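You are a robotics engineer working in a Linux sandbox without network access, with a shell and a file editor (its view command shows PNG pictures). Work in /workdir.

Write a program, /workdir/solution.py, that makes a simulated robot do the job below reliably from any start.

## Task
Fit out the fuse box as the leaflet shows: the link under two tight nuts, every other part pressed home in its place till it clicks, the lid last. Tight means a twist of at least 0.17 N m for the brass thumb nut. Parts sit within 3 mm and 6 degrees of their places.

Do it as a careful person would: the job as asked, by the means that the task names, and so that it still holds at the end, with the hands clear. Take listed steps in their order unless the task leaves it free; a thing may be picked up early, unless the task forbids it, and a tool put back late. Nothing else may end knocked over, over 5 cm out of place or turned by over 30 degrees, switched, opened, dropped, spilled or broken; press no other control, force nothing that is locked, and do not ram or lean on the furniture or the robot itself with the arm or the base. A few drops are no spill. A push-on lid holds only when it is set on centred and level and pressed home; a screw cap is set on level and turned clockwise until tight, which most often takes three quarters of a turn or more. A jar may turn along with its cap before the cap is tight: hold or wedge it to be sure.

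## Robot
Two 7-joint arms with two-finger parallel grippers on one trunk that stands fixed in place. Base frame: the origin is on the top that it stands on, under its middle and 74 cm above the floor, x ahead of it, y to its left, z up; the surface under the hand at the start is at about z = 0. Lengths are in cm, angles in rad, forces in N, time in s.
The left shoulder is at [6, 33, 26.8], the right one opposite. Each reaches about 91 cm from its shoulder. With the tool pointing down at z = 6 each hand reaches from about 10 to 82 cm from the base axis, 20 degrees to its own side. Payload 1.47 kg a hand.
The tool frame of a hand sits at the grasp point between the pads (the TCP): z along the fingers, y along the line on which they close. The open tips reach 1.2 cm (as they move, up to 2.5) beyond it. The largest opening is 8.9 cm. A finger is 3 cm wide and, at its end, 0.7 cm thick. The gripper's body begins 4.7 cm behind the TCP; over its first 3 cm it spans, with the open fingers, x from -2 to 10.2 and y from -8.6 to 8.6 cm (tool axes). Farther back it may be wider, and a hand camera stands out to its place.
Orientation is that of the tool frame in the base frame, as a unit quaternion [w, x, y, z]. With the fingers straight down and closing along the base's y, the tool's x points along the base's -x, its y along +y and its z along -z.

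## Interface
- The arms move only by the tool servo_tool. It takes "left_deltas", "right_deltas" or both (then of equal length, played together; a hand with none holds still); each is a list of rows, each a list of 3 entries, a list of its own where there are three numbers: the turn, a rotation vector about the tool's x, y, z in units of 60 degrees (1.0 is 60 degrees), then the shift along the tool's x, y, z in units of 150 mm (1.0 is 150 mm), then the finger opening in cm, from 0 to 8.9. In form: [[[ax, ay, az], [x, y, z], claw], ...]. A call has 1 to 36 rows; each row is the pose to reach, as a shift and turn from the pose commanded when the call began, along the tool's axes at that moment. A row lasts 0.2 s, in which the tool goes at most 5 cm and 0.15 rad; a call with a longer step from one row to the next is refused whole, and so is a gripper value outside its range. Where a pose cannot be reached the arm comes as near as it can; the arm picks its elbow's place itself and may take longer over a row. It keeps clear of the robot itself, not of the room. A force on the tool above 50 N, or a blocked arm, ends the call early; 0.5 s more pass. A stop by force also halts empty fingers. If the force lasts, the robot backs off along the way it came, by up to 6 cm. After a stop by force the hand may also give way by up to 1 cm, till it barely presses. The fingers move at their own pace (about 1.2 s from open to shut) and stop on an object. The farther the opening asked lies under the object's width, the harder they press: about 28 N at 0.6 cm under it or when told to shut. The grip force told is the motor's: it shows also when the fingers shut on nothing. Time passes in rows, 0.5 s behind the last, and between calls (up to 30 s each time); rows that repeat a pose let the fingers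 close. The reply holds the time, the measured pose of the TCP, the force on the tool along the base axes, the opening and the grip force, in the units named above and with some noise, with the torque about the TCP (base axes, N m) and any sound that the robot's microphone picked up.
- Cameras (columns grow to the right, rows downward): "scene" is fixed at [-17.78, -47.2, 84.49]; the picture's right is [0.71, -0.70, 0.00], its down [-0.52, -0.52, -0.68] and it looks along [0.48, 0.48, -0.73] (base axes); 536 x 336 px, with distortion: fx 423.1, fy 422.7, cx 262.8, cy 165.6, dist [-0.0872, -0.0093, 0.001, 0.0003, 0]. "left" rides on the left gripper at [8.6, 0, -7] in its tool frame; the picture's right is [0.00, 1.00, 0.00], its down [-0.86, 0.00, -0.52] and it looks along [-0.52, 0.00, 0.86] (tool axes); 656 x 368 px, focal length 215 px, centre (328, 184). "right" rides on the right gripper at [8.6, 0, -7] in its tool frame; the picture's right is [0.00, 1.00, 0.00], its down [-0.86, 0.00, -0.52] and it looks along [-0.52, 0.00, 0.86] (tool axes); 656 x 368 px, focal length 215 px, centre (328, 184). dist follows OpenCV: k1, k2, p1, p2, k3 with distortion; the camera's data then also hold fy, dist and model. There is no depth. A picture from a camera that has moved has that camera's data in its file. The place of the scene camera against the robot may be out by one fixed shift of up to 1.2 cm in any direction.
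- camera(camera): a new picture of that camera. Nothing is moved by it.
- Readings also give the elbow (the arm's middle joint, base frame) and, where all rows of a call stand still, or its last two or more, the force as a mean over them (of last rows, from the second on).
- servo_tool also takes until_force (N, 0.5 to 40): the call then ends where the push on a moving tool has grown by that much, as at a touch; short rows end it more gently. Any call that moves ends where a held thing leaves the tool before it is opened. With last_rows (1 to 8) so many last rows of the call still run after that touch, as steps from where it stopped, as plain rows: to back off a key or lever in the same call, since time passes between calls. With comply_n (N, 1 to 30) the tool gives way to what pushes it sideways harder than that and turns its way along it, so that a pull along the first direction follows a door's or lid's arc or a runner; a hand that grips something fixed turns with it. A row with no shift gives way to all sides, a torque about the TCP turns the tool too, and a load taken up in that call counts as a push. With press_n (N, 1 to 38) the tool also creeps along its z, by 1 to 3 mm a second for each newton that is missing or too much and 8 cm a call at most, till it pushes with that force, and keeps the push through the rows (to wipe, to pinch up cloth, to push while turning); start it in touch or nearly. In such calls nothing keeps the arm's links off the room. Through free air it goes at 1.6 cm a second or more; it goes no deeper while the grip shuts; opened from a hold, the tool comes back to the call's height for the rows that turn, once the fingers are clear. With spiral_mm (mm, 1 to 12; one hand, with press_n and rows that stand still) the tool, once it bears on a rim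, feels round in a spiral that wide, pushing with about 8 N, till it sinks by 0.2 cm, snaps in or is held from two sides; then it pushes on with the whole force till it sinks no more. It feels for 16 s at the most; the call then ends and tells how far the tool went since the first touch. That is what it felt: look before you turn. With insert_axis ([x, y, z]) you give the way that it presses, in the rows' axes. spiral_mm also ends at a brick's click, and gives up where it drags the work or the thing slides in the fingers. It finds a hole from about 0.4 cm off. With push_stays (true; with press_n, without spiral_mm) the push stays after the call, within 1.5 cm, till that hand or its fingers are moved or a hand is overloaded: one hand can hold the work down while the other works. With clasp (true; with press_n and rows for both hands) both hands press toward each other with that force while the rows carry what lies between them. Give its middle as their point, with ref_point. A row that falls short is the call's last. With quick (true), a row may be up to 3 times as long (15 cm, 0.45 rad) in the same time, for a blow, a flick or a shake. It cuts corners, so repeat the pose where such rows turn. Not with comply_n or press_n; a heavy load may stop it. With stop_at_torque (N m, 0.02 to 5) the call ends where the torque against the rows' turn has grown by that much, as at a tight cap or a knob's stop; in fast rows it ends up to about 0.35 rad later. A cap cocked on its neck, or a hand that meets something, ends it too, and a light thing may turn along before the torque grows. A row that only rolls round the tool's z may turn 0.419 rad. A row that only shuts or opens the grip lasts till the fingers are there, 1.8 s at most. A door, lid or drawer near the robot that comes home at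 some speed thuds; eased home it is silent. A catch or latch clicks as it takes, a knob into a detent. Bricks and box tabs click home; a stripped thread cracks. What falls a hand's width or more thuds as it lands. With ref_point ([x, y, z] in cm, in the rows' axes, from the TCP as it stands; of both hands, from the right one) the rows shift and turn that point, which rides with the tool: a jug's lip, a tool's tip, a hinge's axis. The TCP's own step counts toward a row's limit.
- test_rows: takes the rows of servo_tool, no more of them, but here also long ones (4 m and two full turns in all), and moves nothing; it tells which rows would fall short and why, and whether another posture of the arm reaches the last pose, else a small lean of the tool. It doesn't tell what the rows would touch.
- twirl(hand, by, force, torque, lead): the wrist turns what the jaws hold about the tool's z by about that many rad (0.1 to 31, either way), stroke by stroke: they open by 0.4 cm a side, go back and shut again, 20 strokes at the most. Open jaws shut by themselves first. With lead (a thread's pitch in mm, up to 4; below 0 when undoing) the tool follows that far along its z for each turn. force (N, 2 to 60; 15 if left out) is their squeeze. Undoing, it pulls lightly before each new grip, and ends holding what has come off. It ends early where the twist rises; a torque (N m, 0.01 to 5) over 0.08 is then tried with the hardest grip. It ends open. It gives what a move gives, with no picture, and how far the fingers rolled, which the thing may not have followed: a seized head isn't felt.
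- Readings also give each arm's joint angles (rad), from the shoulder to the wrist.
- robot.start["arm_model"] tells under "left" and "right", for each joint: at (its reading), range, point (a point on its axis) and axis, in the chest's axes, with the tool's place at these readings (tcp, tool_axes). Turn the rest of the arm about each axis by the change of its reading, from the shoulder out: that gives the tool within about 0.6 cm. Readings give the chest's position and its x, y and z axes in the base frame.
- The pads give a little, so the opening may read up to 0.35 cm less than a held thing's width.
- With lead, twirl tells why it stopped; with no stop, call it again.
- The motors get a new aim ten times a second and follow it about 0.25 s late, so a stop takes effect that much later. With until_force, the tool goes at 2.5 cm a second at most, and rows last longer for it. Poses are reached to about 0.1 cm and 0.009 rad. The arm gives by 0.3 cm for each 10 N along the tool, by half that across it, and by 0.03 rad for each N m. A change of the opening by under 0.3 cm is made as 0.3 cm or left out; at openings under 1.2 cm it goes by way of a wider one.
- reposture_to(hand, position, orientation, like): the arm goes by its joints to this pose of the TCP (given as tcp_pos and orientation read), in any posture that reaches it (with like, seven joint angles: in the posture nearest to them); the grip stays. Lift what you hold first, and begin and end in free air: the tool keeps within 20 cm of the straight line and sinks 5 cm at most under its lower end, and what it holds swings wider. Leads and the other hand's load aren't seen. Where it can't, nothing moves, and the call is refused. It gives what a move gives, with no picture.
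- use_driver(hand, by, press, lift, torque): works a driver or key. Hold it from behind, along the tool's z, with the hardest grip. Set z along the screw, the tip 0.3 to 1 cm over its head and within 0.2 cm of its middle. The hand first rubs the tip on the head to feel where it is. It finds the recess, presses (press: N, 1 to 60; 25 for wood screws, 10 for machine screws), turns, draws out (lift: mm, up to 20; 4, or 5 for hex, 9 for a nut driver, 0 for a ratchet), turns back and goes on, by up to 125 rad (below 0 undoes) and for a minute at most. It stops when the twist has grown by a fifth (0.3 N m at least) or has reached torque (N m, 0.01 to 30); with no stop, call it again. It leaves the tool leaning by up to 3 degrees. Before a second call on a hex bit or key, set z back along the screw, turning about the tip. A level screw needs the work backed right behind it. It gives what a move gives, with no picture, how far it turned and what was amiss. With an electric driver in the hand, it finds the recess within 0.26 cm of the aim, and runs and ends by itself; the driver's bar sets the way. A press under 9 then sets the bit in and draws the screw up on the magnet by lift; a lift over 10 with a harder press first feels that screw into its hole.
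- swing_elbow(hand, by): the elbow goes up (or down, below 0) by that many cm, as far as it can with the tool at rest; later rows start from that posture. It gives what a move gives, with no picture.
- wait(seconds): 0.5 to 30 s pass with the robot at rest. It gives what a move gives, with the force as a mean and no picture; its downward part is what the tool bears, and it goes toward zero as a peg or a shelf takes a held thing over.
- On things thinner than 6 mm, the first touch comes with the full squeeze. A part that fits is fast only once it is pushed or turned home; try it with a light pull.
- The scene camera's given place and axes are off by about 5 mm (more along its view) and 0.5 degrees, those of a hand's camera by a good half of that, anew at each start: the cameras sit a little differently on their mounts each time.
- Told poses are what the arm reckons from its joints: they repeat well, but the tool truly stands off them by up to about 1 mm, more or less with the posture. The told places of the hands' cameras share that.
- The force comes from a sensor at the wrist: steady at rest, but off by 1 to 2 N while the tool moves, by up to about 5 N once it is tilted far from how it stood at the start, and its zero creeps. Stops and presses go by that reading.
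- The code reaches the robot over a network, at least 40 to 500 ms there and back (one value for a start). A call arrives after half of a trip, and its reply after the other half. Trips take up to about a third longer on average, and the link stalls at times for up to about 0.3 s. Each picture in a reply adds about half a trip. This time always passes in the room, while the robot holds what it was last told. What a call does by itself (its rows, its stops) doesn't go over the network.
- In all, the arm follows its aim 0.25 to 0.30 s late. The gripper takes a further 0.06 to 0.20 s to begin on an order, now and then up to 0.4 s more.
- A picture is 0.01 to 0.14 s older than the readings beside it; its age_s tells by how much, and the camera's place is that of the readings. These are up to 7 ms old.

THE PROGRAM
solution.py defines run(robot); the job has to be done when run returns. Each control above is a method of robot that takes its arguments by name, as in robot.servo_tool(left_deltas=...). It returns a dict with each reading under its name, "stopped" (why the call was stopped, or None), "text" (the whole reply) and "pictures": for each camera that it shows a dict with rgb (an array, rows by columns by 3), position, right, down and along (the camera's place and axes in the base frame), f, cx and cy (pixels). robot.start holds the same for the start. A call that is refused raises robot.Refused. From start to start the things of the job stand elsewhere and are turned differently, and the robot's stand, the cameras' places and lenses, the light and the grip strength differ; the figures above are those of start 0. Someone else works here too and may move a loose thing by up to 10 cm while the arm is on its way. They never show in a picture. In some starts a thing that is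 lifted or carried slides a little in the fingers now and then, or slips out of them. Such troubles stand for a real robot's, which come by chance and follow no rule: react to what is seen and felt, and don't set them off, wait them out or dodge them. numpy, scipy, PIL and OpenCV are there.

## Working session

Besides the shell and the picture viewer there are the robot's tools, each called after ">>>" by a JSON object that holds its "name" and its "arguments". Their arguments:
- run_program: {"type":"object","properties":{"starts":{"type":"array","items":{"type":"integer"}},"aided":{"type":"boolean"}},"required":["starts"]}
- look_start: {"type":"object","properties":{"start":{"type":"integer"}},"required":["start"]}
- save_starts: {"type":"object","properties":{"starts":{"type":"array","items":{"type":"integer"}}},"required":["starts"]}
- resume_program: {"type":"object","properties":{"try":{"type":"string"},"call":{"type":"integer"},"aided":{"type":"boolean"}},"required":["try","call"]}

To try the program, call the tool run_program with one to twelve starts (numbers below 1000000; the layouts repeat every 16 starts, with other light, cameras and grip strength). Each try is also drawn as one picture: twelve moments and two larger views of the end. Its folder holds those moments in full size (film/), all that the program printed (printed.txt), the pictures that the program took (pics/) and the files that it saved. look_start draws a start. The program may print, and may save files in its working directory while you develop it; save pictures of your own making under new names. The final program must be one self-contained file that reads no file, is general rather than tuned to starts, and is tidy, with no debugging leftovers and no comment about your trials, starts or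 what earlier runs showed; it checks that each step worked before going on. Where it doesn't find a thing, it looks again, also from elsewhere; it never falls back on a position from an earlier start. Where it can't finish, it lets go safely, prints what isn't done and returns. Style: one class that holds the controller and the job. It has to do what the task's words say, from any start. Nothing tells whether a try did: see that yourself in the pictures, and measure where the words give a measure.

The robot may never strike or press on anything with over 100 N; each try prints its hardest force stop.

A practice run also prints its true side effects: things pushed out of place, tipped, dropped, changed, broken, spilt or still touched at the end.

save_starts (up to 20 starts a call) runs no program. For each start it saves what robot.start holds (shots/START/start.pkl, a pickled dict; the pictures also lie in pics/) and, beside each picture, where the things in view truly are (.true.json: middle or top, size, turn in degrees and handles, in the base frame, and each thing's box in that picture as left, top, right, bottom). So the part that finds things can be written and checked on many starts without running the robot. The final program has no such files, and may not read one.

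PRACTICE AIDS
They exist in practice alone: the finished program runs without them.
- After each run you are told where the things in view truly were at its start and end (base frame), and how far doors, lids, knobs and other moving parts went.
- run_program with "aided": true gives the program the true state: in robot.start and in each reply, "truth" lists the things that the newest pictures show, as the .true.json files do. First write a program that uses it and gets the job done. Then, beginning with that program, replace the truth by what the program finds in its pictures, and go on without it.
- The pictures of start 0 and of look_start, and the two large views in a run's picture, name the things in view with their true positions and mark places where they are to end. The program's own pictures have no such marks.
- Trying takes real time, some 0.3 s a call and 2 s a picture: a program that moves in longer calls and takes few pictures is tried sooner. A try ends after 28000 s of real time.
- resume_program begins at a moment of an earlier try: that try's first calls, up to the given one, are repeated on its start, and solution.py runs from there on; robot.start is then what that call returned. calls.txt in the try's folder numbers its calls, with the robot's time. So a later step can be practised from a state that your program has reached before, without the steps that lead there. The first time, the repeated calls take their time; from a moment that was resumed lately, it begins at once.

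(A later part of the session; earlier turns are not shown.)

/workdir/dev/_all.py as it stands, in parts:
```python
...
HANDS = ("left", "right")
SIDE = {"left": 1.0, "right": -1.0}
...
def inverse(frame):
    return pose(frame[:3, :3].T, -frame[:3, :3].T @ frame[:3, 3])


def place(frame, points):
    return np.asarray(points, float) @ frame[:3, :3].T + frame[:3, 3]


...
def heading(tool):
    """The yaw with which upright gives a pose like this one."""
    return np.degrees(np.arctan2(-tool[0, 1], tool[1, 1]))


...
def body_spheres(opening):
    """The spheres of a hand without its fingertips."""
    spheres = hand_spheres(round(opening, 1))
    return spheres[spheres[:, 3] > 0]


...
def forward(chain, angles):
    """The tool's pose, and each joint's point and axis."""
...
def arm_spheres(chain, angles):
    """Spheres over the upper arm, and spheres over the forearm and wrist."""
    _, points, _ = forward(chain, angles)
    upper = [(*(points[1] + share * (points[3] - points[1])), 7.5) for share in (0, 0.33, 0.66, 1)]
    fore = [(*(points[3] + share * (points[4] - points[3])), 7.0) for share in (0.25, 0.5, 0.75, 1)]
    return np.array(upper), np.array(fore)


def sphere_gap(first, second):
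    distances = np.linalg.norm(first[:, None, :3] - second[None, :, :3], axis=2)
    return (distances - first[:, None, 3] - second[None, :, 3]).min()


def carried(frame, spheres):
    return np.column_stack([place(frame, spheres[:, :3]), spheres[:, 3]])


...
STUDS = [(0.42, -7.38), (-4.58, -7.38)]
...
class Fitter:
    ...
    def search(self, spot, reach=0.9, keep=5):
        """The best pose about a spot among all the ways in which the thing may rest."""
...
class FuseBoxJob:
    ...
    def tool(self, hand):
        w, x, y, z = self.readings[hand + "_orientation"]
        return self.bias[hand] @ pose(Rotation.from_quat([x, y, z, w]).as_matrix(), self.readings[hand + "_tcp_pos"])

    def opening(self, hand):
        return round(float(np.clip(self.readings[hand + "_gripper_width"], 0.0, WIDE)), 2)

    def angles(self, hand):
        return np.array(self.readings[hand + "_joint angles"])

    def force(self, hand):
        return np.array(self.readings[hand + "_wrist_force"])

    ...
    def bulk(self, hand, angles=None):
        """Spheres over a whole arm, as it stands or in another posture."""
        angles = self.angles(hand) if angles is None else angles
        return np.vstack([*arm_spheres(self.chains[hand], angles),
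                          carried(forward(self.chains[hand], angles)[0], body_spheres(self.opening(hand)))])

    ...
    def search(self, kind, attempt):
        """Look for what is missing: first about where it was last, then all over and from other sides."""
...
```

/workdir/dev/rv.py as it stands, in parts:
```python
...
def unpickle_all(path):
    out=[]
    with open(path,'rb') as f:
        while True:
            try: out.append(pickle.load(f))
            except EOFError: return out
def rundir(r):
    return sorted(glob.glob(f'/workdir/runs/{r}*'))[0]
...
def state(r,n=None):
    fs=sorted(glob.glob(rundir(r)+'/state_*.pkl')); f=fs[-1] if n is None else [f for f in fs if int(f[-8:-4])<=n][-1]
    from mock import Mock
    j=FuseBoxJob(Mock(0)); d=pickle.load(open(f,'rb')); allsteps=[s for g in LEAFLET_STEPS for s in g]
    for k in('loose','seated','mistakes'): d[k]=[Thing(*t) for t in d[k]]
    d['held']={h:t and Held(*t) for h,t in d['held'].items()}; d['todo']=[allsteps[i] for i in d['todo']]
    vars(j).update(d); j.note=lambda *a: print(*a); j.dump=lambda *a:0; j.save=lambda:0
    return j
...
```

```bash
cd /workdir; cat > /tmp/sc.py <<'EOF'
from rv import *
import re
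np.set_printoptions(precision=2,suppress=True,linewidth=200)
for r in ['025_start0','026_start17','026_start18']:
    cs=unpickle_all(rundir(r)+'/calls.pkl')
    j=state(r)
    seen=set()
    for n,name,k,rd,aim,bias in cs:
        t=rd.get('text','')
        m=re.search(r'[^\n]*(would meet|out of reach|can.t take)[^\n]*',t)
        if m:
            qs={h:np.array(rd[h+'_joint angles']) for h in HANDS}
            key=tuple(np.round(np.r_[qs['left'],qs['right']],1))
            if key in seen: continue
            seen.add(key)
            j.readings=rd
            print(r,n,name,[h for h in HANDS if h+'_deltas' in k],m.group(0)[:230])
            print('    L',qs['left'],rd['left_tcp_pos'],rd['left_elbow'],'R',qs['right'],rd['right_tcp_pos'],rd['right_elbow'], 'gap',round(sphere_gap(j.bulk('left'),j.bulk('right')),1))
EOF
./py /tmp/sc.py
```

```text
025_start0 156 servo_tool ['left'] left hand out of reach, approached as far as the arm can: row 2 (row 2: the arm would meet the other arm; short by 1.4 cm and 0.0 rad)
    L [1.27 0.62 0.02 1.49 0.09 1.22 0.44] [20.47, -22.72, 11.1] [12.3, 12.6, 47.59] R [-0.99 -0.53  0.01  2.38  0.01  1.29 -0.29] [24.02, -59.94, 27.99] [0.5, -24.49, 54.81] gap 4.4
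025_start0 901 servo_tool ['left'] left hand out of reach, approached as far as the arm can: row 3 (row 3: the arm would meet the robot's body; short by 0.6 cm and 0.0 rad)
    L [ 0.58 -1.29  0.39  3.16  0.64  0.82  2.62] [23.42, 12.38, 17.92] [-17.5, 45.91, 39.71] R [ 0.87  0.06  0.1   2.37 -0.01  0.72  0.97] [30.52, 2.21, 10.44] [10.09, -27.4, 55.78] gap 5.2
026_start17 39 servo_tool ['right'] right hand out of reach, approached as far as the arm can: row 10 (row 10: the arm would meet the other arm; short by 0.9 cm and 0.052 rad)
    L [-0.99 -0.53  0.01  2.38  0.    1.29 -0.28] [23.99, 60.03, 27.99] [0.48, 24.4, 54.79] R [ 1.    0.04  0.37  2.11 -0.08  0.93  1.  ] [16.81, 14.55, 20.06] [7.59, -27.01, 55.91] gap 5.1
026_start17 179 servo_tool ['right'] right hand out of reach, approached as far as the arm can: row 3 (row 3: the arm would meet the other arm; short by 2.3 cm and 0.0 rad)
    L [-0.99 -0.52  0.01  2.38  0.    1.29 -0.29] [24.06, 60.06, 28.02] [0.5, 24.51, 54.82] R [ 1.08  0.89  0.39  1.07 -0.18  1.3   1.05] [21.38, 31.06, 12.03] [16.49, -9.28, 41.41] gap 3.0
026_start17 182 servo_tool ['right'] right hand out of reach, approached as far as the arm can: row 19 (row 19: the arm would meet the other arm; short by 0.6 cm and 0.017 rad)
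    L [-0.99 -0.52  0.01  2.38  0.    1.29 -0.29] [24.05, 60.07, 28.02] [0.5, 24.51, 54.82] R [ 0.92  0.63  0.46  1.69 -0.29  0.81 -0.36] [21.01, 26.35, 8.52] [16.89, -14.81, 47.79] gap 5.0
026_start17 336 servo_tool ['right'] right hand out of reach, approached as far as the arm can: row 3 (row 3: the arm would meet the other arm; short by 1.7 cm and 0.0 rad)
    L [-0.99 -0.52  0.01  2.38  0.    1.29 -0.29] [24.02, 60.06, 28.03] [0.51, 24.49, 54.79] R [ 1.12  0.45  0.08  1.72  0.09  0.98 -1.65] [25.34, 21.2, 13.4] [13.21, -17.11, 50.89] gap 5.4
026_start17 338 servo_tool ['right'] right hand out of reach, approached as far as the arm can: row 25 (row 25: the arm would meet the other arm; short by 0.1 cm and 0.052 rad)
    L [-0.99 -0.52  0.01  2.38  0.    1.29 -0.29] [24.01, 60.06, 28.03] [0.51, 24.49, 54.79] R [ 1.37  0.53 -0.07  1.76 -0.1   0.86  1.67] [22.91, 22.16, 8.27] [10.31, -14.2, 49.49] gap 5.4
026_start17 342 servo_tool ['right'] right hand out of reach, approached as far as the arm can: row 2 (row 2: the arm would meet the other arm; short by 1.4 cm and 0.0 rad)
    L [-0.99 -0.52  0.01  2.38  0.    1.29 -0.29] [24.02, 60.06, 28.03] [0.51, 24.49, 54.79] R [ 1.21  0.5   0.12  1.75 -0.21  0.91  1.74] [22.76, 22.17, 9.81] [12.0, -15.29, 49.91] gap 5.1
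026_start17 438 servo_tool ['right'] right hand out of reach, approached as far as the arm can: row 1 (row 1: the arm would meet the other arm; short by 0.6 cm and 0.0 rad)
    L [-0.99 -0.52  0.01  2.38  0.    1.29 -0.29] [24.02, 60.05, 27.98] [0.51, 24.61, 54.8] R [ 1.22  0.68  0.07  1.39 -0.05  1.08 -1.84] [25.16, 27.96, 12.23] [13.41, -11.81, 46.29] gap 3.0
026_start17 465 servo_tool ['right'] right hand out of reach, approached as far as the arm can: row 1 (row 1: the arm would meet the other arm; short by 0.5 cm and 0.0 rad)
    L [-0.99 -0.53  0.01  2.38  0.    1.29 -0.29] [24.03, 60.05, 27.96] [0.38, 24.49, 54.8] R [ 1.23  0.68  0.04  1.38 -0.04  1.08 -1.86] [25.3, 28.03, 12.29] [13.2, -11.72, 46.2] gap 3.2
026_start18 42 servo_tool ['right'] right hand out of reach, approached as far as the arm can: row 3 (row 3: the arm would meet the other arm; short by 0.4 cm and 0.0 rad)
    L [-0.96 -0.53 -0.01  2.38 -0.01  1.29 -0.28] [24.02, 60.03, 28.0] [0.11, 24.71, 54.81] R [ 1.32  0.48 -0.01  1.29 -0.02  1.36  1.32] [22.02, 25.93, 26.36] [10.61, -15.31, 50.29] gap 3.3
026_start18 157 servo_tool ['left'] left hand out of reach, approached as far as the arm can: row 1 (row 1: the arm can't take that pose from this posture; short by 0.0 cm and 0.052 rad)
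    L [ 0.39  0.08  0.35  2.44 -0.06  0.58  0.19] [37.34, 4.09, 8.27] [12.02, 28.59, 55.59] R [ 1.28 -0.42 -0.05  2.65 -0.67  0.69 -1.78] [24.39, 1.54, 19.86] [4.18, -40.01, 55.72] gap 2.0
026_start18 464 servo_tool ['right'] right hand out of reach, approached as far as the arm can: row 14 (row 14: joint 1, 7 at its end (1 is at the shoulder); short by 0.3 cm and 0.017 rad)
    L [-0.95 -0.53 -0.02  2.38 -0.01  1.29 -0.27] [24.1, 60.01, 27.97] [-0.01, 24.68, 54.79] R [ 3.06 -0.66 -1.53  2.13 -0.58  1.27 -3.06] [14.3, 8.19, 16.64] [24.2, -29.2, 50.09] gap 9.5
026_start18 466 servo_tool ['right'] right hand out of reach, approached as far as the arm can: row 1 (row 1: the arm would meet the other arm; short by 1.3 cm and 0.0 rad)
    L [-0.95 -0.53 -0.02  2.38 -0.01  1.29 -0.27] [24.1, 60.01, 27.97] [0.01, 24.8, 54.8] R [ 1.31  0.24  0.01  1.67 -0.02  1.23  1.33] [19.99, 19.96, 25.2] [9.1, -21.29, 54.02] gap 4.9
```

```bash
cd /workdir; cat > /tmp/sc2.py <<'EOF'
from rv import *
import re
np.set_printoptions(precision=1,suppress=True,linewidth=200)
def groups(j,h):
    q=j.angles(h); T,P,_=forward(j.chains[h],q)
    up,fo=arm_spheres(j.chains[h],q)
    hs=carried(T,body_spheres(j.opening(h)))
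    sh=np.array([[*P[1],7.5]]); base=np.array([[6,33*SIDE[h],z,6.] for z in (5,10,15,20)])
    return dict(base=base,sh=sh,up=up[1:],fo=fo,wr=hs[-3:],ha=hs[:-3])
ok={}
for r in ['025_start0','026_start17','026_start18']:
    cs=unpickle_all(rundir(r)+'/calls.pkl')
    j=state(r)
    seen=set()
    for n,name,k,rd,aim,bias in cs:
        if 'left_joint angles' not in rd: continue
        t=rd.get('text','')
        j.readings=rd
        L,R=groups(j,'left'),groups(j,'right')
        g={tuple(sorted((a,b))):99 for a in L for b in R}
        for a in L:
            for b in R:
                key=tuple(sorted((a,b))); g[key]=min(g[key],sphere_gap(L[a],R[b]))
        if 'meet the other arm' in t:
            key=tuple(np.round(np.r_[j.angles('left'),j.angles('right')],1))
            if key in seen: continue
            seen.add(key)
            print(r,n,[(k,round(v,1)) for k,v in sorted(g.items(),key=lambda kv:kv[1])[:5]])
        else:
            for k,v in g.items(): ok.setdefault(k,[]).append((round(v,1),r[:3]+r[9:],n))
for k,v in ok.items():
    if min(v)[0]<12: print(k,sorted(set((a,b) for a,b,c in v))[:8])
EOF
./py /tmp/sc2.py | sed 's/np.float64//g'; grep -h REFUSED runs/02[56]*/log.txt | cut -c1-220
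```

```text
025_start0 156 [(('ha', 'sh'), (4.4)), (('base', 'ha'), (4.6)), (('fo', 'up'), (6.0)), (('sh', 'wr'), (6.6)), (('up', 'wr'), (7.7))]
026_start17 39 [(('ha', 'sh'), (5.1)), (('ha', 'up'), (6.0)), (('up', 'wr'), (6.9)), (('base', 'ha'), (8.2)), (('fo', 'up'), (10.4))]
026_start17 179 [(('ha', 'sh'), (3.0)), (('base', 'ha'), (4.4)), (('fo', 'up'), (5.6)), (('sh', 'wr'), (5.7)), (('fo', 'sh'), (7.4))]
026_start17 182 [(('base', 'ha'), (4.6)), (('ha', 'sh'), (5.0)), (('sh', 'wr'), (5.8)), (('up', 'wr'), (6.3)), (('base', 'wr'), (7.4))]
026_start17 336 [(('ha', 'sh'), (5.4)), (('base', 'ha'), (6.4)), (('ha', 'up'), (10.3)), (('fo', 'up'), (12.1)), (('sh', 'wr'), (12.5))]
026_start17 338 [(('up', 'wr'), (5.4)), (('base', 'ha'), (5.8)), (('sh', 'wr'), (6.0)), (('fo', 'up'), (6.5)), (('ha', 'sh'), (6.6))]
026_start17 342 [(('up', 'wr'), (5.1)), (('base', 'ha'), (5.6)), (('ha', 'sh'), (5.8)), (('sh', 'wr'), (6.1)), (('fo', 'up'), (6.6))]
026_start17 438 [(('base', 'ha'), (2.7)), (('ha', 'sh'), (3.0)), (('fo', 'up'), (6.7)), (('sh', 'wr'), (8.0)), (('up', 'wr'), (8.6))]
026_start17 465 [(('base', 'ha'), (2.9)), (('ha', 'sh'), (3.2)), (('fo', 'up'), (6.7)), (('sh', 'wr'), (8.2)), (('up', 'wr'), (8.8))]
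026_start18 42 [(('ha', 'up'), (3.3)), (('fo', 'wr'), (5.7)), (('fo', 'up'), (5.9)), (('fo', 'fo'), (6.0)), (('ha', 'sh'), (6.2))]
026_start18 466 [(('ha', 'up'), (4.9)), (('up', 'wr'), (7.2)), (('fo', 'wr'), (7.4)), (('fo', 'up'), (7.6)), (('ha', 'sh'), (7.6))]
('base', 'fo') [((9.2), '02617'), ((9.5), '02617'), ((9.6), '02617'), ((9.7), '02617'), ((9.8), '0250'), ((10.0), '02617'), ((10.2), '02617'), ((10.5), '02617')]
('base', 'wr') [((6.7), '02617'), ((7.7), '02617'), ((8.5), '02617'), ((8.6), '02617'), ((8.8), '02617'), ((8.9), '0250'), ((8.9), '02617'), ((9.0), '0250')]
('base', 'ha') [((2.0), '0250'), ((2.1), '0250'), ((2.2), '0250'), ((2.7), '02617'), ((2.8), '02617'), ((2.9), '02617'), ((3.0), '02617'), ((3.1), '02617')]
('fo', 'sh') [((5.2), '02617'), ((5.6), '02617'), ((5.7), '02617'), ((6.2), '02617'), ((6.4), '02617'), ((6.5), '02617'), ((6.7), '0250'), ((6.7), '02617')]
('sh', 'wr') [((5.5), '02617'), ((5.6), '02617'), ((5.7), '02617'), ((6.2), '02617'), ((6.6), '0250'), ((6.6), '02617'), ((6.7), '0250'), ((6.7), '02617')]
('ha', 'sh') [((2.6), '0250'), ((2.7), '0250'), ((3.0), '02617'), ((3.3), '02617'), ((3.8), '02617'), ((4.3), '0250'), ((4.4), '0250'), ((4.4), '02617')]
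('fo', 'up') [((4.2), '02617'), ((4.3), '02617'), ((4.4), '02617'), ((5.5), '02617'), ((5.6), '02617'), ((5.7), '02617'), ((5.8), '02617'), ((5.8), '02618')]
('up', 'wr') [((5.2), '02617'), ((5.5), '0250'), ((5.5), '02617'), ((5.9), '02618'), ((6.1), '02617'), ((6.2), '02617'), ((6.3), '02617'), ((6.6), '02617')]
('ha', 'up') [((2.4), '02617'), ((3.6), '02618'), ((3.9), '02618'), ((4.6), '02618'), ((4.8), '02618'), ((5.7), '02618'), ((5.9), '02617'), ((7.1), '02617')]
('fo', 'fo') [((3.4), '02617'), ((5.8), '02618'), ((6.1), '02618'), ((6.4), '02618'), ((8.0), '02617'), ((9.6), '02618'), ((11.6), '02618'), ((11.7), '02618')]
('fo', 'wr') [((2.8), '02617'), ((4.9), '02618'), ((5.0), '02618'), ((5.5), '02618'), ((5.7), '02618'), ((5.8), '02618'), ((5.9), '02618'), ((6.0), '02618')]
('fo', 'ha') [((1.5), '02618'), ((1.6), '02618'), ((1.7), '02618'), ((1.8), '02618'), ((1.9), '02618'), ((2.0), '02618'), ((2.3), '02618'), ((2.4), '02618')]
('wr', 'wr') [((7.6), '02618'), ((7.7), '02618'), ((7.8), '02618'), ((7.9), '02618'), ((8.0), '02618'), ((8.6), '02618'), ((8.9), '02618'), ((9.0), '02617')]
('ha', 'wr') [((3.0), '02618'), ((3.2), '02618'), ((3.3), '02618'), ((3.4), '02618'), ((3.6), '02618'), ((4.1), '02618'), ((4.4), '02618'), ((4.5), '02618')]
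('ha', 'ha') [((3.2), '02617'), ((3.3), '02617'), ((3.5), '0250'), ((3.6), '0250'), ((3.6), '02618'), ((3.7), '02617'), ((3.7), '02618'), ((3.8), '02618')]
[154 t364] REFUSED reposture_to it found no way there; nothing moved left [20.247898766939574, -22.52761099960867, 9.717395413726598]
[323 t733] REFUSED reposture_to it found no way there; nothing moved left [28.318913261679175, 21.742530683021016, 17.341662093483674]
[359 t812] REFUSED reposture_to it found no way there; nothing moved left [28.43742626661562, 19.340306808572088, 17.35436994747896]
[681 t1607] REFUSED reposture_to it found no way there; nothing moved right [20.04067741822796, 22.041368197476483, 22.402267047552545]
[681 t1607] REFUSED reposture_to it found no way there; nothing moved right [19.97785015857789, 22.041368197476483, 25.401609097977083]
[681 t1607] REFUSED reposture_to it found no way there; nothing moved right [19.894080479044465, 22.041368197476483, 29.400731831876463]
[681 t1607] REFUSED reposture_to it found no way there; nothing moved right [11.987460565143767, 13.98815134439229, 22.402267047552545]
[681 t1607] REFUSED reposture_to it found no way there; nothing moved right [11.987460565143767, 14.05097860404236, 25.401609097977083]
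[681 t1607] REFUSED reposture_to it found no way there; nothing moved right [11.987460565143767, 14.134748283575787, 29.400731831876463]
[689 t1636] REFUSED reposture_to it found no way there; nothing moved right [11.987460565143767, -15.530764589146672, 16.996309031911405]
[899 t2124] REFUSED reposture_to it found no way there; nothing moved left [23.57072361504029, 12.116514271887658, 17.388411252328275]
[899 t2124] REFUSED reposture_to it found no way there; nothing moved left [22.741755948269436, 13.300402792840117, 20.017331292459865]
[964 t2278] REFUSED reposture_to it found no way there; nothing moved left [23.603311731547404, 9.761645496356174, 17.37775156644392]
[38 t70] REFUSED reposture_to it found no way there; nothing moved right [18.543557525794597, 21.02241679533367, 19.797257020841858]
[38 t70] REFUSED reposture_to it found no way there; nothing moved right [18.480730266144526, 21.02241679533367, 22.796599071266396]
[38 t70] REFUSED reposture_to it found no way there; nothing moved right [18.3969605866111, 21.02241679533367, 26.795721805165776]
[75 t205] REFUSED reposture_to it found no way there; nothing moved left [19.921525710304657, 42.390539961032616, 10.333790853760176]
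[86 t239] REFUSED reposture_to it found no way there; nothing moved left [29.93860347387954, 28.099673629817588, 9.91298752091017]
[87 t241] REFUSED reposture_to it found no way there; nothing moved left [31.15881340310694, 28.099673629817588, 12.653623893837972]
[87 t241] REFUSED reposture_to it found no way there; nothing moved left [32.78575997541014, 28.099673629817588, 16.30780572440838]
[181 t606] REFUSED reposture_to it found no way there; nothing moved right [20.426900279042158, 29.27390121451005, 10.331955561168806]
[181 t606] REFUSED reposture_to it found no way there; nothing moved right [20.426900279042158, 29.27390121451005, 10.331955561168806]
[181 t606] REFUSED reposture_to it found no way there; nothing moved right [20.571371835563898, 28.866777470811847, 14.308559417058069]
[183 t615] REFUSED reposture_to it found no way there; nothing moved right [21.01011772593874, 32.0035880305137, 14.308559417058067]
[183 t615] REFUSED reposture_to it found no way there; nothing moved right [21.01011772593874, 32.0035880305137, 14.308559417058067]
[333 t1099] REFUSED reposture_to it found no way there; nothing moved right [25.57921680456178, 21.185709204182846, 15.119600582918041]
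[333 t1099] REFUSED reposture_to it found no way there; nothing moved right [24.86822567893887, 21.442654334703644, 13.160543835111833]
[333 t1099] REFUSED reposture_to it found no way there; nothing moved right [26.087067608578145, 21.00217696809656, 20.09035540277962]
[337 t1108] REFUSED reposture_to it found no way there; nothing moved right [22.627259141782414, 22.25251738169728, 11.142996727028779]
[337 t1108] REFUSED reposture_to it found no way there; nothing moved right [22.220978498569323, 22.399343170566308, 15.119600582918041]
[337 t1108] REFUSED reposture_to it found no way there; nothing moved right [22.931969624192234, 22.14239804004551, 13.160543835111833]
[446 t1351] REFUSED reposture_to it found no way there; nothing moved right [25.241483865355697, 28.056792297393578, 12.72715453382578]
[40 t76] REFUSED reposture_to it found no way there; nothing moved right [22.0314575531308, 25.942341387987547, 25.86547665724896]
[43 t86] REFUSED reposture_to it found no way there; nothing moved left [22.07612467376747, -25.040951891514148, 25.877099163380798]
[54 t114] REFUSED reposture_to it found no way there; nothing moved left [12.022334027739712, 52.42283150154331, 20.87090263653471]
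[54 t114] REFUSED reposture_to it found no way there; nothing moved left [12.022334027739712, 51.58585818342562, 23.75178369356554]
[54 t114] REFUSED reposture_to it found no way there; nothing moved left [12.022334027739712, 50.4698937592687, 27.59295843627331]
[463 t1377] REFUSED reposture_to it found no way there; nothing moved right [16.52987962253601, 19.942341387987547, 16.340108408535823]
[463 t1377] REFUSED reposture_to it found no way there; nothing moved right [16.46705236288594, 19.942341387987547, 19.33945045896036]
[463 t1377] REFUSED reposture_to it found no way there; nothing moved right [16.383282683352515, 19.942341387987547, 23.33857319285974]
[464 t1384] REFUSED reposture_to it found no way there; nothing moved right [20.030883760187237, 19.942341387987547, 22.401706384989634]
```

```bash
cd /workdir; cat > /tmp/sc3.py <<'EOF'
from rv import *
import re
np.set_printoptions(precision=1,suppress=True,linewidth=200)
def groups(j,h):
    q=j.angles(h); T,P,_=forward(j.chains[h],q)
    L=lambda a,b: np.column_stack([np.linspace(a,b,15),np.zeros(15)])
    return dict(base=L((6,33*SIDE[h],0),P[1]),up=L(P[1],P[3]),fo=L(P[3],P[4]),wr=L(place(T,(0,0,-17)),place(T,(0,0,-27))),ha=L(place(T,(0,0,-6)),place(T,(0,0,-17))),cam=L(place(T,(8.6,0,-7)),place(T,(8.6,0,-7.1))),tip=L(place(T,(0,0,0)),place(T,(0,0,-6))))
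ok={}
for r in ['025_start0','026_start17','026_start18']:
    cs=unpickle_all(rundir(r)+'/calls.pkl')
    j=state(r)
    seen=set()
    for n,name,k,rd,aim,bias in cs:
        if 'left_joint angles' not in rd: continue
        t=rd.get('text','')
        j.readings=rd
        key=tuple(np.round(np.r_[j.angles('left'),j.angles('right')],1))
        if key in seen: continue
        seen.add(key)
        L,R=groups(j,'left'),groups(j,'right')
        g={tuple(sorted((a,b))):99 for a in L for b in R}
        for a in L:
            for b in R:
                key=tuple(sorted((a,b))); g[key]=min(g[key],sphere_gap(L[a],R[b]))
        if 'meet the other arm' in t:
            print(r,n,[(k,round(v,1)) for k,v in sorted(g.items(),key=lambda kv:kv[1])[:5]])
        else:
            for k,v in g.items(): ok.setdefault(k,[]).append((round(v,1),r[:3]+r[9:],n))
for k,v in ok.items():
    if min(v)[0]<24: print(k,[a for a,b,c in sorted(v)][:12])
print(forward(j.chains['left'],j.angles('left'))[1])
EOF
./py /tmp/sc3.py | sed 's/np.float64//g'
```

```text
025_start0 156 [(('base', 'tip'), (17.7)), (('base', 'ha'), (17.9)), (('ha', 'up'), (18.4)), (('base', 'wr'), (18.6)), (('up', 'wr'), (18.6))]
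026_start17 39 [(('up', 'wr'), (19.2)), (('ha', 'up'), (20.1)), (('fo', 'wr'), (20.3)), (('tip', 'up'), (21.4)), (('base', 'tip'), (21.4))]
026_start17 179 [(('base', 'tip'), (15.4)), (('base', 'ha'), (16.3)), (('ha', 'up'), (17.3)), (('base', 'wr'), (17.9)), (('up', 'wr'), (17.9))]
026_start17 182 [(('base', 'cam'), (12.9)), (('base', 'tip'), (16.4)), (('cam', 'up'), (16.6)), (('base', 'ha'), (16.8)), (('base', 'wr'), (17.6))]
026_start17 336 [(('base', 'cam'), (15.1)), (('cam', 'up'), (16.1)), (('base', 'tip'), (22.7)), (('base', 'ha'), (23.3)), (('ha', 'up'), (24.0))]
026_start17 338 [(('up', 'wr'), (17.4)), (('base', 'wr'), (18.0)), (('base', 'ha'), (18.3)), (('ha', 'up'), (18.4)), (('base', 'tip'), (19.4))]
026_start17 342 [(('up', 'wr'), (17.4)), (('base', 'wr'), (18.1)), (('base', 'ha'), (18.2)), (('ha', 'up'), (18.2)), (('base', 'tip'), (19.3))]
026_start17 438 [(('base', 'cam'), (11.7)), (('cam', 'up'), (13.9)), (('base', 'ha'), (19.8)), (('ha', 'up'), (19.8)), (('base', 'tip'), (19.8))]
026_start17 465 [(('base', 'cam'), (11.9)), (('cam', 'up'), (14.0)), (('base', 'ha'), (20.0)), (('ha', 'up'), (20.0)), (('base', 'tip'), (20.0))]
026_start18 42 [(('fo', 'wr'), (16.9)), (('base', 'tip'), (17.5)), (('tip', 'up'), (17.5)), (('ha', 'up'), (17.8)), (('base', 'ha'), (18.3))]
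('base', 'fo') [(19.7), (20.1), (20.7), (21.2), (21.2), (21.4), (21.5), (21.7), (21.7), (21.8), (21.9), (22.0)]
('base', 'wr') [(17.2), (17.5), (18.6), (18.6), (18.8), (19.4), (19.5), (19.6), (19.8), (19.9), (19.9), (19.9)]
('base', 'ha') [(15.6), (16.0), (16.9), (17.9), (18.0), (18.3), (18.6), (18.6), (18.8), (18.8), (18.8), (19.2)]
('base', 'cam') [(10.8), (11.0), (11.4), (11.5), (11.5), (11.7), (11.8), (11.8), (11.8), (11.8), (12.0), (12.0)]
('base', 'tip') [(14.8), (15.2), (16.2), (17.5), (17.8), (17.8), (17.9), (18.0), (18.1), (18.1), (18.4), (18.6)]
('fo', 'up') [(18.4), (18.7), (19.2), (20.0), (20.0), (20.2), (20.2), (20.2), (20.3), (20.6), (20.6), (20.8)]
('up', 'wr') [(17.3), (17.3), (17.5), (17.5), (17.7), (18.4), (18.5), (18.5), (18.7), (18.9), (18.9), (19.3)]
('ha', 'up') [(16.7), (17.3), (17.3), (18.0), (18.3), (18.4), (18.4), (18.6), (18.8), (18.8), (18.9), (19.0)]
('cam', 'up') [(13.5), (14.7), (15.2), (15.3), (15.4), (15.5), (17.4), (18.0), (18.1), (18.1), (18.7), (18.7)]
('tip', 'up') [(16.2), (17.8), (17.9), (18.0), (18.9), (19.1), (19.7), (19.8), (20.6), (21.0), (21.1), (21.8)]
('fo', 'fo') [(17.5), (19.6), (19.8), (20.1), (21.9), (21.9), (23.3), (24.0), (25.6), (25.7), (25.8), (25.8)]
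('fo', 'wr') [(14.4), (16.8), (17.1), (17.1), (17.1), (17.2), (17.2), (17.3), (17.7), (17.8), (17.8), (17.8)]
('fo', 'ha') [(14.6), (14.9), (15.2), (15.2), (15.2), (15.3), (15.3), (15.4), (15.5), (15.6), (15.6), (15.8)]
('cam', 'fo') [(22.4), (22.7), (23.3), (23.3), (23.4), (23.4), (23.5), (23.5), (23.5), (23.7), (23.7), (23.8)]
('fo', 'tip') [(14.8), (15.1), (15.2), (15.2), (15.2), (15.3), (15.5), (15.6), (15.6), (15.6), (15.7), (15.8)]
('wr', 'wr') [(17.8), (17.9), (18.1), (18.8), (19.0), (19.0), (19.1), (19.2), (19.2), (19.2), (19.2), (19.2)]
('ha', 'wr') [(13.2), (13.3), (13.5), (13.8), (14.0), (14.1), (14.1), (14.3), (14.3), (14.4), (14.4), (14.4)]
('cam', 'wr') [(19.3), (20.5), (20.5), (20.6), (20.7), (21.5), (21.7), (22.1), (22.1), (22.1), (22.2), (22.3)]
('tip', 'wr') [(11.8), (12.2), (12.7), (12.7), (12.9), (13.0), (13.0), (13.1), (13.2), (13.2), (13.3), (13.3)]
('ha', 'ha') [(11.8), (11.9), (12.4), (12.4), (12.7), (12.9), (13.1), (13.1), (13.1), (13.1), (13.1), (13.1)]
('cam', 'ha') [(11.6), (12.9), (12.9), (13.1), (13.1), (13.4), (13.4), (13.6), (13.7), (13.8), (13.8), (13.9)]
('ha', 'tip') [(8.2), (8.2), (8.2), (8.3), (8.6), (8.7), (9.1), (9.1), (9.1), (9.2), (9.2), (9.2)]
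('cam', 'cam') [(18.2), (18.4), (19.1), (19.9), (19.9), (20.0), (20.0), (20.1), (20.2), (20.2), (20.3), (20.3)]
('cam', 'tip') [(9.0), (9.0), (9.7), (10.6), (10.6), (10.7), (10.8), (10.8), (10.8), (10.9), (10.9), (10.9)]
('tip', 'tip') [(4.2), (4.3), (4.5), (4.5), (4.5), (4.6), (4.6), (4.6), (4.6), (4.6), (4.6), (4.6)]
[[ 6.  33.  26.8]
 [ 6.  33.  26.8]
 [ 4.3 34.2 56. ]
 [ 8.2 30.7 56.4]
 [31.1 10.9 38.6]
 [31.1 10.9 38.6]
 [36.9  5.9 28.9]]
```

```bash
cd /workdir; W=170 ./lg 026 17 0 9999 | grep -v REFUSED | head -150
```

```text
[55 t113] survey [25. 8.06 -0. ] missing []
[62 t155] review link link 0.26 0.27 [ 3.92 19.74 0.81] [ 0. -0. -1.]
[62 t155] grasp link left set 6.58 2.90 [ 4.13 19.08 3.3 ] [-0.12 0.39 -0.91]
[72 t180] lower 4 -0.01 [-0.4 0.1 0.2] None stopped in row 13
[81 t222] review nut nut 0.22 0.26 [19.7 41.05 0.74] [ 0. -0. -1.]
[81 t222] grasp nut left move 7.94 3.42 [19.63 40.99 3.01] [-0.32 -0.26 -0.91]
[86 t239] aside nut [30. 28.06 0.4 ] 0 False
[102 t281] review nut nut 0.20 0.24 [29.95 28.18 0.74] [ 0. -0. -1.]
[102 t281] grasp nut right set 1.02 3.44 [29.95 28.18 3.07] [ 0. 0. -1.]
[111 t302] lower 4 1.18 [-0.2 -0.2 -0.2] None stopped in row 7 
[115 t308] lower 3 0.79 [ 0.1 -0.2 -0.2] None None
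[116 t326] spiral 0.48 None
[120 t392] twirl [25.42 0.69 8.74] 3.49 .0, 0.0], [0.0, 0.0, 1.0]]
fingers rolled: 14.504
strokes: 7
[165 t551] stroke 0.18 67.09 [0.09, -0.02, -0.15]
[167 t558] stroke 0.30 38.34 [0.01, -0.11, -0.03]
[169 t564] stroke 0.20 2.16 [0.1, -0.09, -0.01]
[173 t572] top 19 0.02
[179 t592] SETBACK the right hand didn't get to its place: None
[187 t625] SETBACK the right hand didn't get to its place: None
[194 t652] review nut nut 0.18 0.20 [19.98 30.6 0.74] [ 0. -0. -1.]
[194 t652] grasp nut left move 8.42 3.42 [19.9 30.6 3.01] [-0.41 -0. -0.91]
[199 t670] aside nut [30. 28.06 0.4 ] 90 False
[213 t698] review nut nut 0.17 0.16 [30.02 28.11 0.74] [ 0. 0. -1.]
[213 t698] grasp nut right set 1.02 3.44 [30.02 28.11 3.07] [-0. -0. -1.]
[222 t719] lower 4 1.13 [-0.4 -0.1 -0.8] None stopped in row 7 
[226 t726] lower 3 1.13 [-0.5 0. -0.7] None stopped in row 5 
[227 t743] spiral 0.60 None
[231 t809] twirl [20.39 0.65 8.73] 3.38 .0, 0.0], [0.0, 0.0, 1.0]]
fingers rolled: 14.504
strokes: 7
[278 t976] stroke 0.18 44.31 [0.06, -0.14, -0.03]
[280 t982] stroke 0.31 8.33 [0.14, -0.06, -0.08]
[282 t990] stroke 0.25 47.65 [0.04, -0.08, 0.02]
[284 t995] stroke 0.18 8.08 [0.02, -0.1, -0.07]
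[288 t1009] stroke 0.20 8.67 [0.02, -0.06, -0.04]
[292 t1017] top 21 0.04
[300 t1032] review brown relay brown relay 0.22 0.25 [32.56 -5.42 1.84] [0.23 0.96 0.18]
[300 t1032] grasp brown relay right pass 4.28 3.35 [33.76 -5.07 3.44] [-0.13 0.19 -0.97]
[311 t1053] held brown relay 84.86 74.14 [0.27 0.85] [-0.12 -0.01 0.02] [-0. -1.05 -0. ] ('err', [-0.13, -0.04, 0.18], 56)
[324 t1079] held brown relay 53.35 39.19 [0.22 0.94] [-0.32 -0.04 0.28] [-0. -0.52 0. ] ('err', [-0.12, -0.04, 0.14], 1)
[327 t1086] gate 0.41
[329 t1091] pressed -0.10 True
[336 t1106] SETBACK the right hand didn't get to its place: None
[340 t1119] SETBACK the right hand didn't get to its place: None
[353 t1138] review white relay white relay 0.22 0.30 [23.95 21.81 1.47] [0.01 0.99 0.11]
[353 t1138] grasp white relay right move 9.01 3.95 [24.6 23.76 2.64] [ 0.01 -0. -1. ]
[358 t1151] aside white relay [26. 28.06 0.4 ] 0 False
[371 t1174] review white relay white relay 0.21 0.19 [25.92 28.07 1.38] [ 0. 1. -0.]
[371 t1174] grasp white relay right pass 2.02 3.95 [26.86 28.07 2.6 ] [-0. 0. -1.]
[382 t1196] held white relay 51.11 48.60 [0.23 0.56] [-0.06 -0.03 0.06] [ 0. -0.43 0. ] ('err', [-0.09, -0.09, 0.16], 52)
[396 t1223] held white relay 25.17 10.33 [0.24 0.69] [-0.27 -0.03 0.23] [-0. 4.35 0. ] ('err', [-0.06, -0.01, 0.1], 1)
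[399 t1230] gate 0.40
[401 t1235] pressed -0.12 True
[414 t1271] review flasher flasher 0.17 0.16 [ 4.84 -17.62 1.42] [0.01 1. 0. ]
[414 t1271] grasp flasher right move 10.41 4.04 [ 5.06 -16.32 2.85] [-0.03 -0.21 -0.98]
[419 t1286] aside flasher [26. 28.06 0.4 ] 0 False
[432 t1319] review flasher flasher 0.21 0.20 [26.09 28.14 1.24] [-0. 1. 0.04]
[432 t1319] grasp flasher right pass 2.03 4.04 [25.34 28.14 2.83] [-0. -0. -1.]
[438 t1333] SETBACK the right hand didn't get to its place: None
[444 t1345] held flasher 60.49 47.62 [0.24 0.74] [ 0.08 -0.03 -0.13] [-178.71 0.36 5.88] ('err', [0.03, -0.09, 0.01], 52)
[444 t1345] SETBACK the flasher sits turned in the right hand
[445 t1348] aside flasher [26. 28.06 0.4 ] 0 False
[459 t1386] review flasher flasher 0.19 0.17 [26.11 27.7 1.42] [-0.31 0.95 0. ]
[459 t1386] grasp flasher right pass 2.01 4.03 [25.37 27.69 2.94] [ 0. -0. -1.]
[465 t1400] SETBACK the right hand didn't get to its place: None
[471 t1414] held flasher 58.89 36.01 [0.27 0.75] [-0.18 -0.02 0.26] [-0.47 1.82 -0.8 ] ('err', [-0.19, -0.0, 0.3], 52)
[485 t1442] held flasher 11.25 -23.48 [0.16 0.63] [-0.34 0.02 0.28] [ 0.04 4.56 -14.05] ('err', [-0.02, 0.04, 0.09], 0)
[488 t1449] gate 1.34
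[492 t1456] lower 3 1.36 [-0.2 0. 0.2] None stopped in row 5 
[493 t1456] STOPPED servo_tool stopped in row 2 (left hand): it sank and bears again, or is held from two sides
[493 t1460] spiral 0.24 stopped in row 2 (left hand): it sank and bears again, or is held from two sides
[494 t1462] pressed 0.24 True
[505 t1485] review black relay black relay 0.22 0.13 [37.85 8.84 1.38] [ 0. 1. -0.]
[505 t1485] grasp black relay left pass 2.25 3.95 [38.54 8.24 2.86] [ 0.16 -0.14 -0.98]
[517 t1508] held black relay 81.64 68.04 [0.25 0.85] [-0.02 -0. 0.11] [-0. 1.31 0. ] ('err', [-0.02, -0.02, 0.15], 60)
[530 t1536] held black relay 32.21 16.22 [0.19 0.94] [-0.28 0. 0.35] [0. 4.81 0. ] ('err', [-0.06, -0.02, 0.29], 1)
[533 t1543] gate 0.26
[535 t1548] pressed -0.19 True
[537 t1551] SETBACK there is no clear way for the left arm
[539 t1556] SETBACK there is no clear way for the left arm
```

```bash
cd /workdir; cat > /tmp/n1.py <<'EOF'
from rv import *
np.set_printoptions(precision=2,suppress=True,linewidth=200)
import sys
r=sys.argv[1]; a,b=int(sys.argv[2]),int(sys.argv[3])
cs=unpickle_all(rundir(r)+'/calls.pkl'); j=state(r)
for n,name,k,rd,aim,bias in cs:
    if a<=n<=b and name=='servo_tool':
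        h=[h for h in HANDS if h+'_deltas' in k][0]; j.readings=rd; j.bias=bias
        T=j.tool(h); st=min((place(j.box,(*s,6)) for s in STUDS),key=lambda p:np.linalg.norm(p-T[:3,3]))
        F=j.force(h); M=np.array(rd[h+'_moment'])
        print(n,h[0],len(k[h+'_deltas']),k.get('stop_at_torque'),'yaw %.0f'%heading(T),'stud',place(inverse(T),st)[:2],'op',rd[h+'_gripper_width'],'F',F,'Mz',M[2],'tw %.2f'%(M[2]+np.cross(T[:3,3]-st,F)[2]/100),str(rd['stopped'])[:40])
EOF
./py /tmp/n1.py 026_start18 144 162; echo; ./py /tmp/n1.py 026_start17 270 290;  W=170 ./lg 026 18 0 9999 | grep -v REFUSED | head -50
```

```text
144 l 11 0.21 yaw 146 stud [-0.98 -0.12] op 2.23 F [-0.8 -3.3 -0.1] Mz 0.04 tw 0.01 None
145 l 11 None yaw -146 stud [-0.94  0.02] op 2.23 F [-0.3 -0.2 -0.3] Mz -0.03 tw -0.03 None
146 l 11 0.21 yaw 146 stud [-1.   -0.13] op 2.21 F [-1.3 -2.8 -0.2] Mz 0.03 tw 0.00 None
147 l 11 None yaw -146 stud [-0.99  0.03] op 2.21 F [ 1.1  0.3 -0.2] Mz 0.0 tw -0.00 None
148 l 11 0.18 yaw 146 stud [-1.05 -0.14] op 2.21 F [ 1.7 -3.1 -0.2] Mz 0.03 tw 0.02 None
149 l 11 None yaw -146 stud [-0.97  0.04] op 2.21 F [ 0.4 -0.6 -0.1] Mz -0.03 tw -0.04 None
150 l 11 0.21 yaw 146 stud [-1.01 -0.14] op 2.21 F [ 1.5 -3.7 -0.4] Mz 0.03 tw 0.01 None
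151 l 11 None yaw -146 stud [-0.95  0.02] op 2.23 F [-0.5 -0.1  0.1] Mz 0.01 tw 0.01 None
152 l 11 0.18 yaw 146 stud [-1.03 -0.14] op 2.23 F [ 1.3 -3.2  0. ] Mz 0.02 tw 0.00 None
153 l 11 None yaw -146 stud [-0.96  0.02] op 2.28 F [-1.3  0.7  2.9] Mz -0.01 tw 0.00 None
154 l 11 0.19 yaw 176 stud [-0.93 -0.06] op 2.23 F [ 0.1 -0.5  1. ] Mz -0.07 tw -0.07 stopped in row 7 (left hand): the torque
155 l 11 None yaw -145 stud [-1.04  0.01] op 2.23 F [-1.3  1.5  1.1] Mz 0.01 tw 0.03 None
156 l 11 0.3 yaw 146 stud [-2.11 -0.16] op 1.68 F [ 16.3 -13.9  -9.5] Mz 0.02 tw 0.00 None
157 l 11 None yaw 146 stud [-2.49 -0.18] op 3.08 F [ 0.2 -0.2 -0.3] Mz -0.02 tw -0.02 None
158 l 2 None yaw 146 stud [-2.49 -0.18] op 3.89 F [ 0.1 -0.2 -0.3] Mz -0.01 tw -0.01 None
159 l 5 None yaw 146 stud [-1.09 -0.01] op 3.89 F [ 0.1 -0.3 -0.3] Mz -0.01 tw -0.01 None
161 r 2 None yaw 20 stud [0.48 1.82] op 3.47 F [-0.3  0.2  0.1] Mz 0.03 tw 0.01 None

270 r 11 0.18 yaw 146 stud [ 0.89 -0.03] op 2.27 F [-2.1 -5.3  2.6] Mz 0.11 tw 0.16 None
271 r 11 None yaw -145 stud [0.9  0.03] op 2.27 F [-2.3  1.2 -0.7] Mz 0.05 tw 0.03 None
272 r 11 0.18 yaw 146 stud [ 0.89 -0.03] op 2.23 F [-2.8 -5.2  2.4] Mz 0.06 tw 0.11 None
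273 r 11 None yaw -146 stud [0.89 0.01] op 2.23 F [-1.8  1.1 -0.2] Mz 0.02 tw 0.00 None
274 r 11 0.18 yaw 146 stud [ 0.87 -0.01] op 2.2 F [ 0.  -2.8  0.8] Mz 0.12 tw 0.14 None
275 r 11 None yaw -145 stud [0.85 0.02] op 2.2 F [-2.5  1.7 -0.5] Mz 0.07 tw 0.05 None
276 r 11 0.18 yaw 146 stud [ 0.88 -0.02] op 2.2 F [-1.7 -4.1  1.4] Mz 0.12 tw 0.16 None
277 r 11 None yaw -146 stud [0.88 0.05] op 2.23 F [-3.8  2.2 -0.3] Mz 0.05 tw 0.02 None
278 r 11 0.18 yaw 170 stud [0.87 0.01] op 2.23 F [-1.2 -0.8 -0.2] Mz -0.03 tw -0.02 stopped in row 8 (right hand): the torqu
279 r 11 None yaw -146 stud [1.02 0.02] op 2.2 F [-2.   0.9  0.2] Mz -0.01 tw -0.03 None
280 r 11 0.31 yaw -154 stud [0.98 0.02] op 2.2 F [ 0.5 -0.5  0. ] Mz -0.08 tw -0.07 stopped in row 3 (right hand): the torqu
281 r 11 None yaw -145 stud [1.05 0.02] op 2.23 F [-0.8 -0.2  0.1] Mz -0.05 tw -0.05 None
282 r 11 0.25 yaw 167 stud [ 1.02 -0.  ] op 2.23 F [ 0.3 -0.3 -0.1] Mz 0.02 tw 0.02 stopped in row 10 (right hand): the torq
283 r 11 None yaw -146 stud [1.06 0.03] op 2.23 F [ 0.  -0.5 -0.2] Mz 0.03 tw 0.03 None
284 r 11 0.18 yaw -154 stud [1.01 0.02] op 2.2 F [ 0.1 -0.8  0. ] Mz -0.07 tw -0.06 stopped in row 3 (right hand): the torqu
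285 r 11 None yaw -145 stud [1.03 0.03] op 2.23 F [-0.9 -0.4  0.4] Mz -0.05 tw -0.05 None
286 r 11 0.35 yaw 147 stud [ 1.02 -0.02] op 2.27 F [-1.3 -2.8  0.9] Mz 0.1 tw 0.13 None
287 r 11 None yaw -146 stud [1.01 0.03] op 2.23 F [-0.6 -0.9 -0.2] Mz 0.04 tw 0.04 None
288 r 11 0.2 yaw -154 stud [0.97 0.02] op 2.2 F [-0.4  0.6 -0.2] Mz -0.04 tw -0.05 stopped in row 3 (right hand): the torqu
289 r 2 None yaw -154 stud [0.97 0.02] op 2.99 F [-0.6 -0.4 -0.3] Mz 0.02 tw 0.02 None
290 r 4 None yaw 180 stud [1.   0.02] op 2.99 F [-0.8 -0.8 -0.3] Mz 0.02 tw 0.03 None
[56 t121] survey [35.01 12.95 0.03] missing []
[62 t158] review link link 0.30 0.29 [41.33 33.6 0.81] [-0. 0. -1.]
[62 t158] grasp link left set 0.01 2.90 [41.33 33.6 2.91] [-0. 0. -1.]
[71 t180] lower 4 1.37 [-0.7 -0.5 -0.3] None stopped in row 6 
[75 t187] lower 3 1.43 [-0.6 -0.4 0.1] None stopped in row 5 
[76 t206] spiral -0.08 None
[85 t224] review nut nut 0.19 0.22 [24.89 56.34 0.74] [ 0. -0. -1.]
[85 t224] grasp nut left set 0.39 3.44 [24.89 56.34 3.07] [ 0. -0. -1.]
[98 t252] held nut 30.43 23.11 [0.21 0.91] [ 0.03 -0.04 0.03] [-0. -4.36 0. ] ('err', [-0.15, 0.07, 0.06], 0)
[100 t257] lower 4 1.20 [-0.4 -0.4 -0.1] None stopped in row 7 
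[104 t264] lower 3 1.18 [-0.9 -0.6 -0.2] None stopped in row 6 
[105 t264] STOPPED servo_tool stopped in row 2 (left hand): it sank and bears again, or is held from two sides
[105 t267] spiral 0.53 stopped in row 2 (left hand): it sank and bears again, or is held from two sides
[109 t324] twirl [35.3 5.52 8.71] 3.47 .0, 0.0], [0.0, 0.0, 1.0]]
fingers rolled: 14.504
strokes: 6
[154 t485] stroke 0.19 38.48 [0.01, 0.01, -0.07]
[157 t496] SETBACK the nut isn't on its stud
[168 t517] review nut nut 0.21 0.16 [29.85 28.79 0.74] [ 0. -0. -1.]
[168 t517] grasp nut right set 1.03 3.44 [29.85 28.79 3.07] [-0. -0. -1.]
[179 t539] held nut 26.64 21.71 [0.21 0.94] [ 0.06 0.07 -0. ] [-0. 0.65 0. ] ('err', [0.13, 0.07, -0.0], 0)
[181 t544] lower 4 1.47 [-0.7 0. 1. ] None stopped in row 6 
[185 t551] lower 3 1.47 [-0.4 0.3 0.9] None stopped in row 6 
[186 t569] spiral 1.44 None
[187 t571] SETBACK the nut doesn't slip onto its stud
[195 t586] held nut 24.57 21.89 [0.19 0.94] [-0.02 0. -0.07] [-0. -0.2 -0. ] ('err', [0.08, 0.02, -0.06], 0)
[197 t591] lower 4 1.53 [-0.4 0. 0.8] None stopped in row 5 
[201 t597] lower 3 1.52 [-0.5 0.2 1.1] None stopped in row 5 
[202 t615] spiral 1.50 None
[203 t617] SETBACK the nut doesn't slip onto its stud
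[204 t619] aside nut [16. 10.95 0.4 ] 0 False
[218 t647] review nut nut 0.25 0.24 [16. 10.83 0.74] [ 0. -0. -1.]
[218 t647] grasp nut right set 1.28 3.44 [16. 10.83 3.07] [-0. -0. -1.]
[229 t670] held nut 28.54 26.32 [0.21 0.96] [ 0.1 0. -0.05] [ 0. -0.64 -0. ] ('err', [0.12, -0.04, -0.11], 0)
[231 t675] lower 4 1.49 [-0.5 -0.1 1. ] None stopped in row 6 
[235 t682] lower 3 1.51 [-0.5 -0.1 1. ] None stopped in row 6 
[236 t699] spiral 1.46 None
[237 t702] SETBACK the nut doesn't slip onto its stud
[245 t716] held nut 27.64 26.35 [0.22 0.95] [-0.01 0.04 -0.01] [-0. -0.39 -0. ] ('err', [0.14, 0.02, -0.07], 0)
[247 t722] lower 4 1.49 [-0.6 -0.1 0.9] None stopped in row 6 
[251 t728] lower 3 1.50 [-0.3 0.1 0.8] None stopped in row 6 
[252 t746] spiral 1.47 None
[253 t748] SETBACK the nut doesn't slip onto its stud
[254 t750] aside nut [16. 10.95 0.4 ] 0 False
[268 t778] review nut nut 0.25 0.24 [15.96 10.82 0.74] [ 0. -0. -1.]
[268 t778] grasp nut right set 1.32 3.44 [15.96 10.82 3.07] [ 0. 0. -1.]
[279 t799] held nut 29.73 23.36 [0.22 0.96] [ 0.1 0.02 -0.02] [-0. -1.22 0. ] ('err', [0.06, 0.04, -0.01], 0)
[281 t804] lower 4 1.46 [-0.2 0.1 1. ] None stopped in row 6 
[285 t811] lower 3 1.46 [-0.3 0.2 0.9] None stopped in row 6 
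[286 t829] spiral 1.41 None
```

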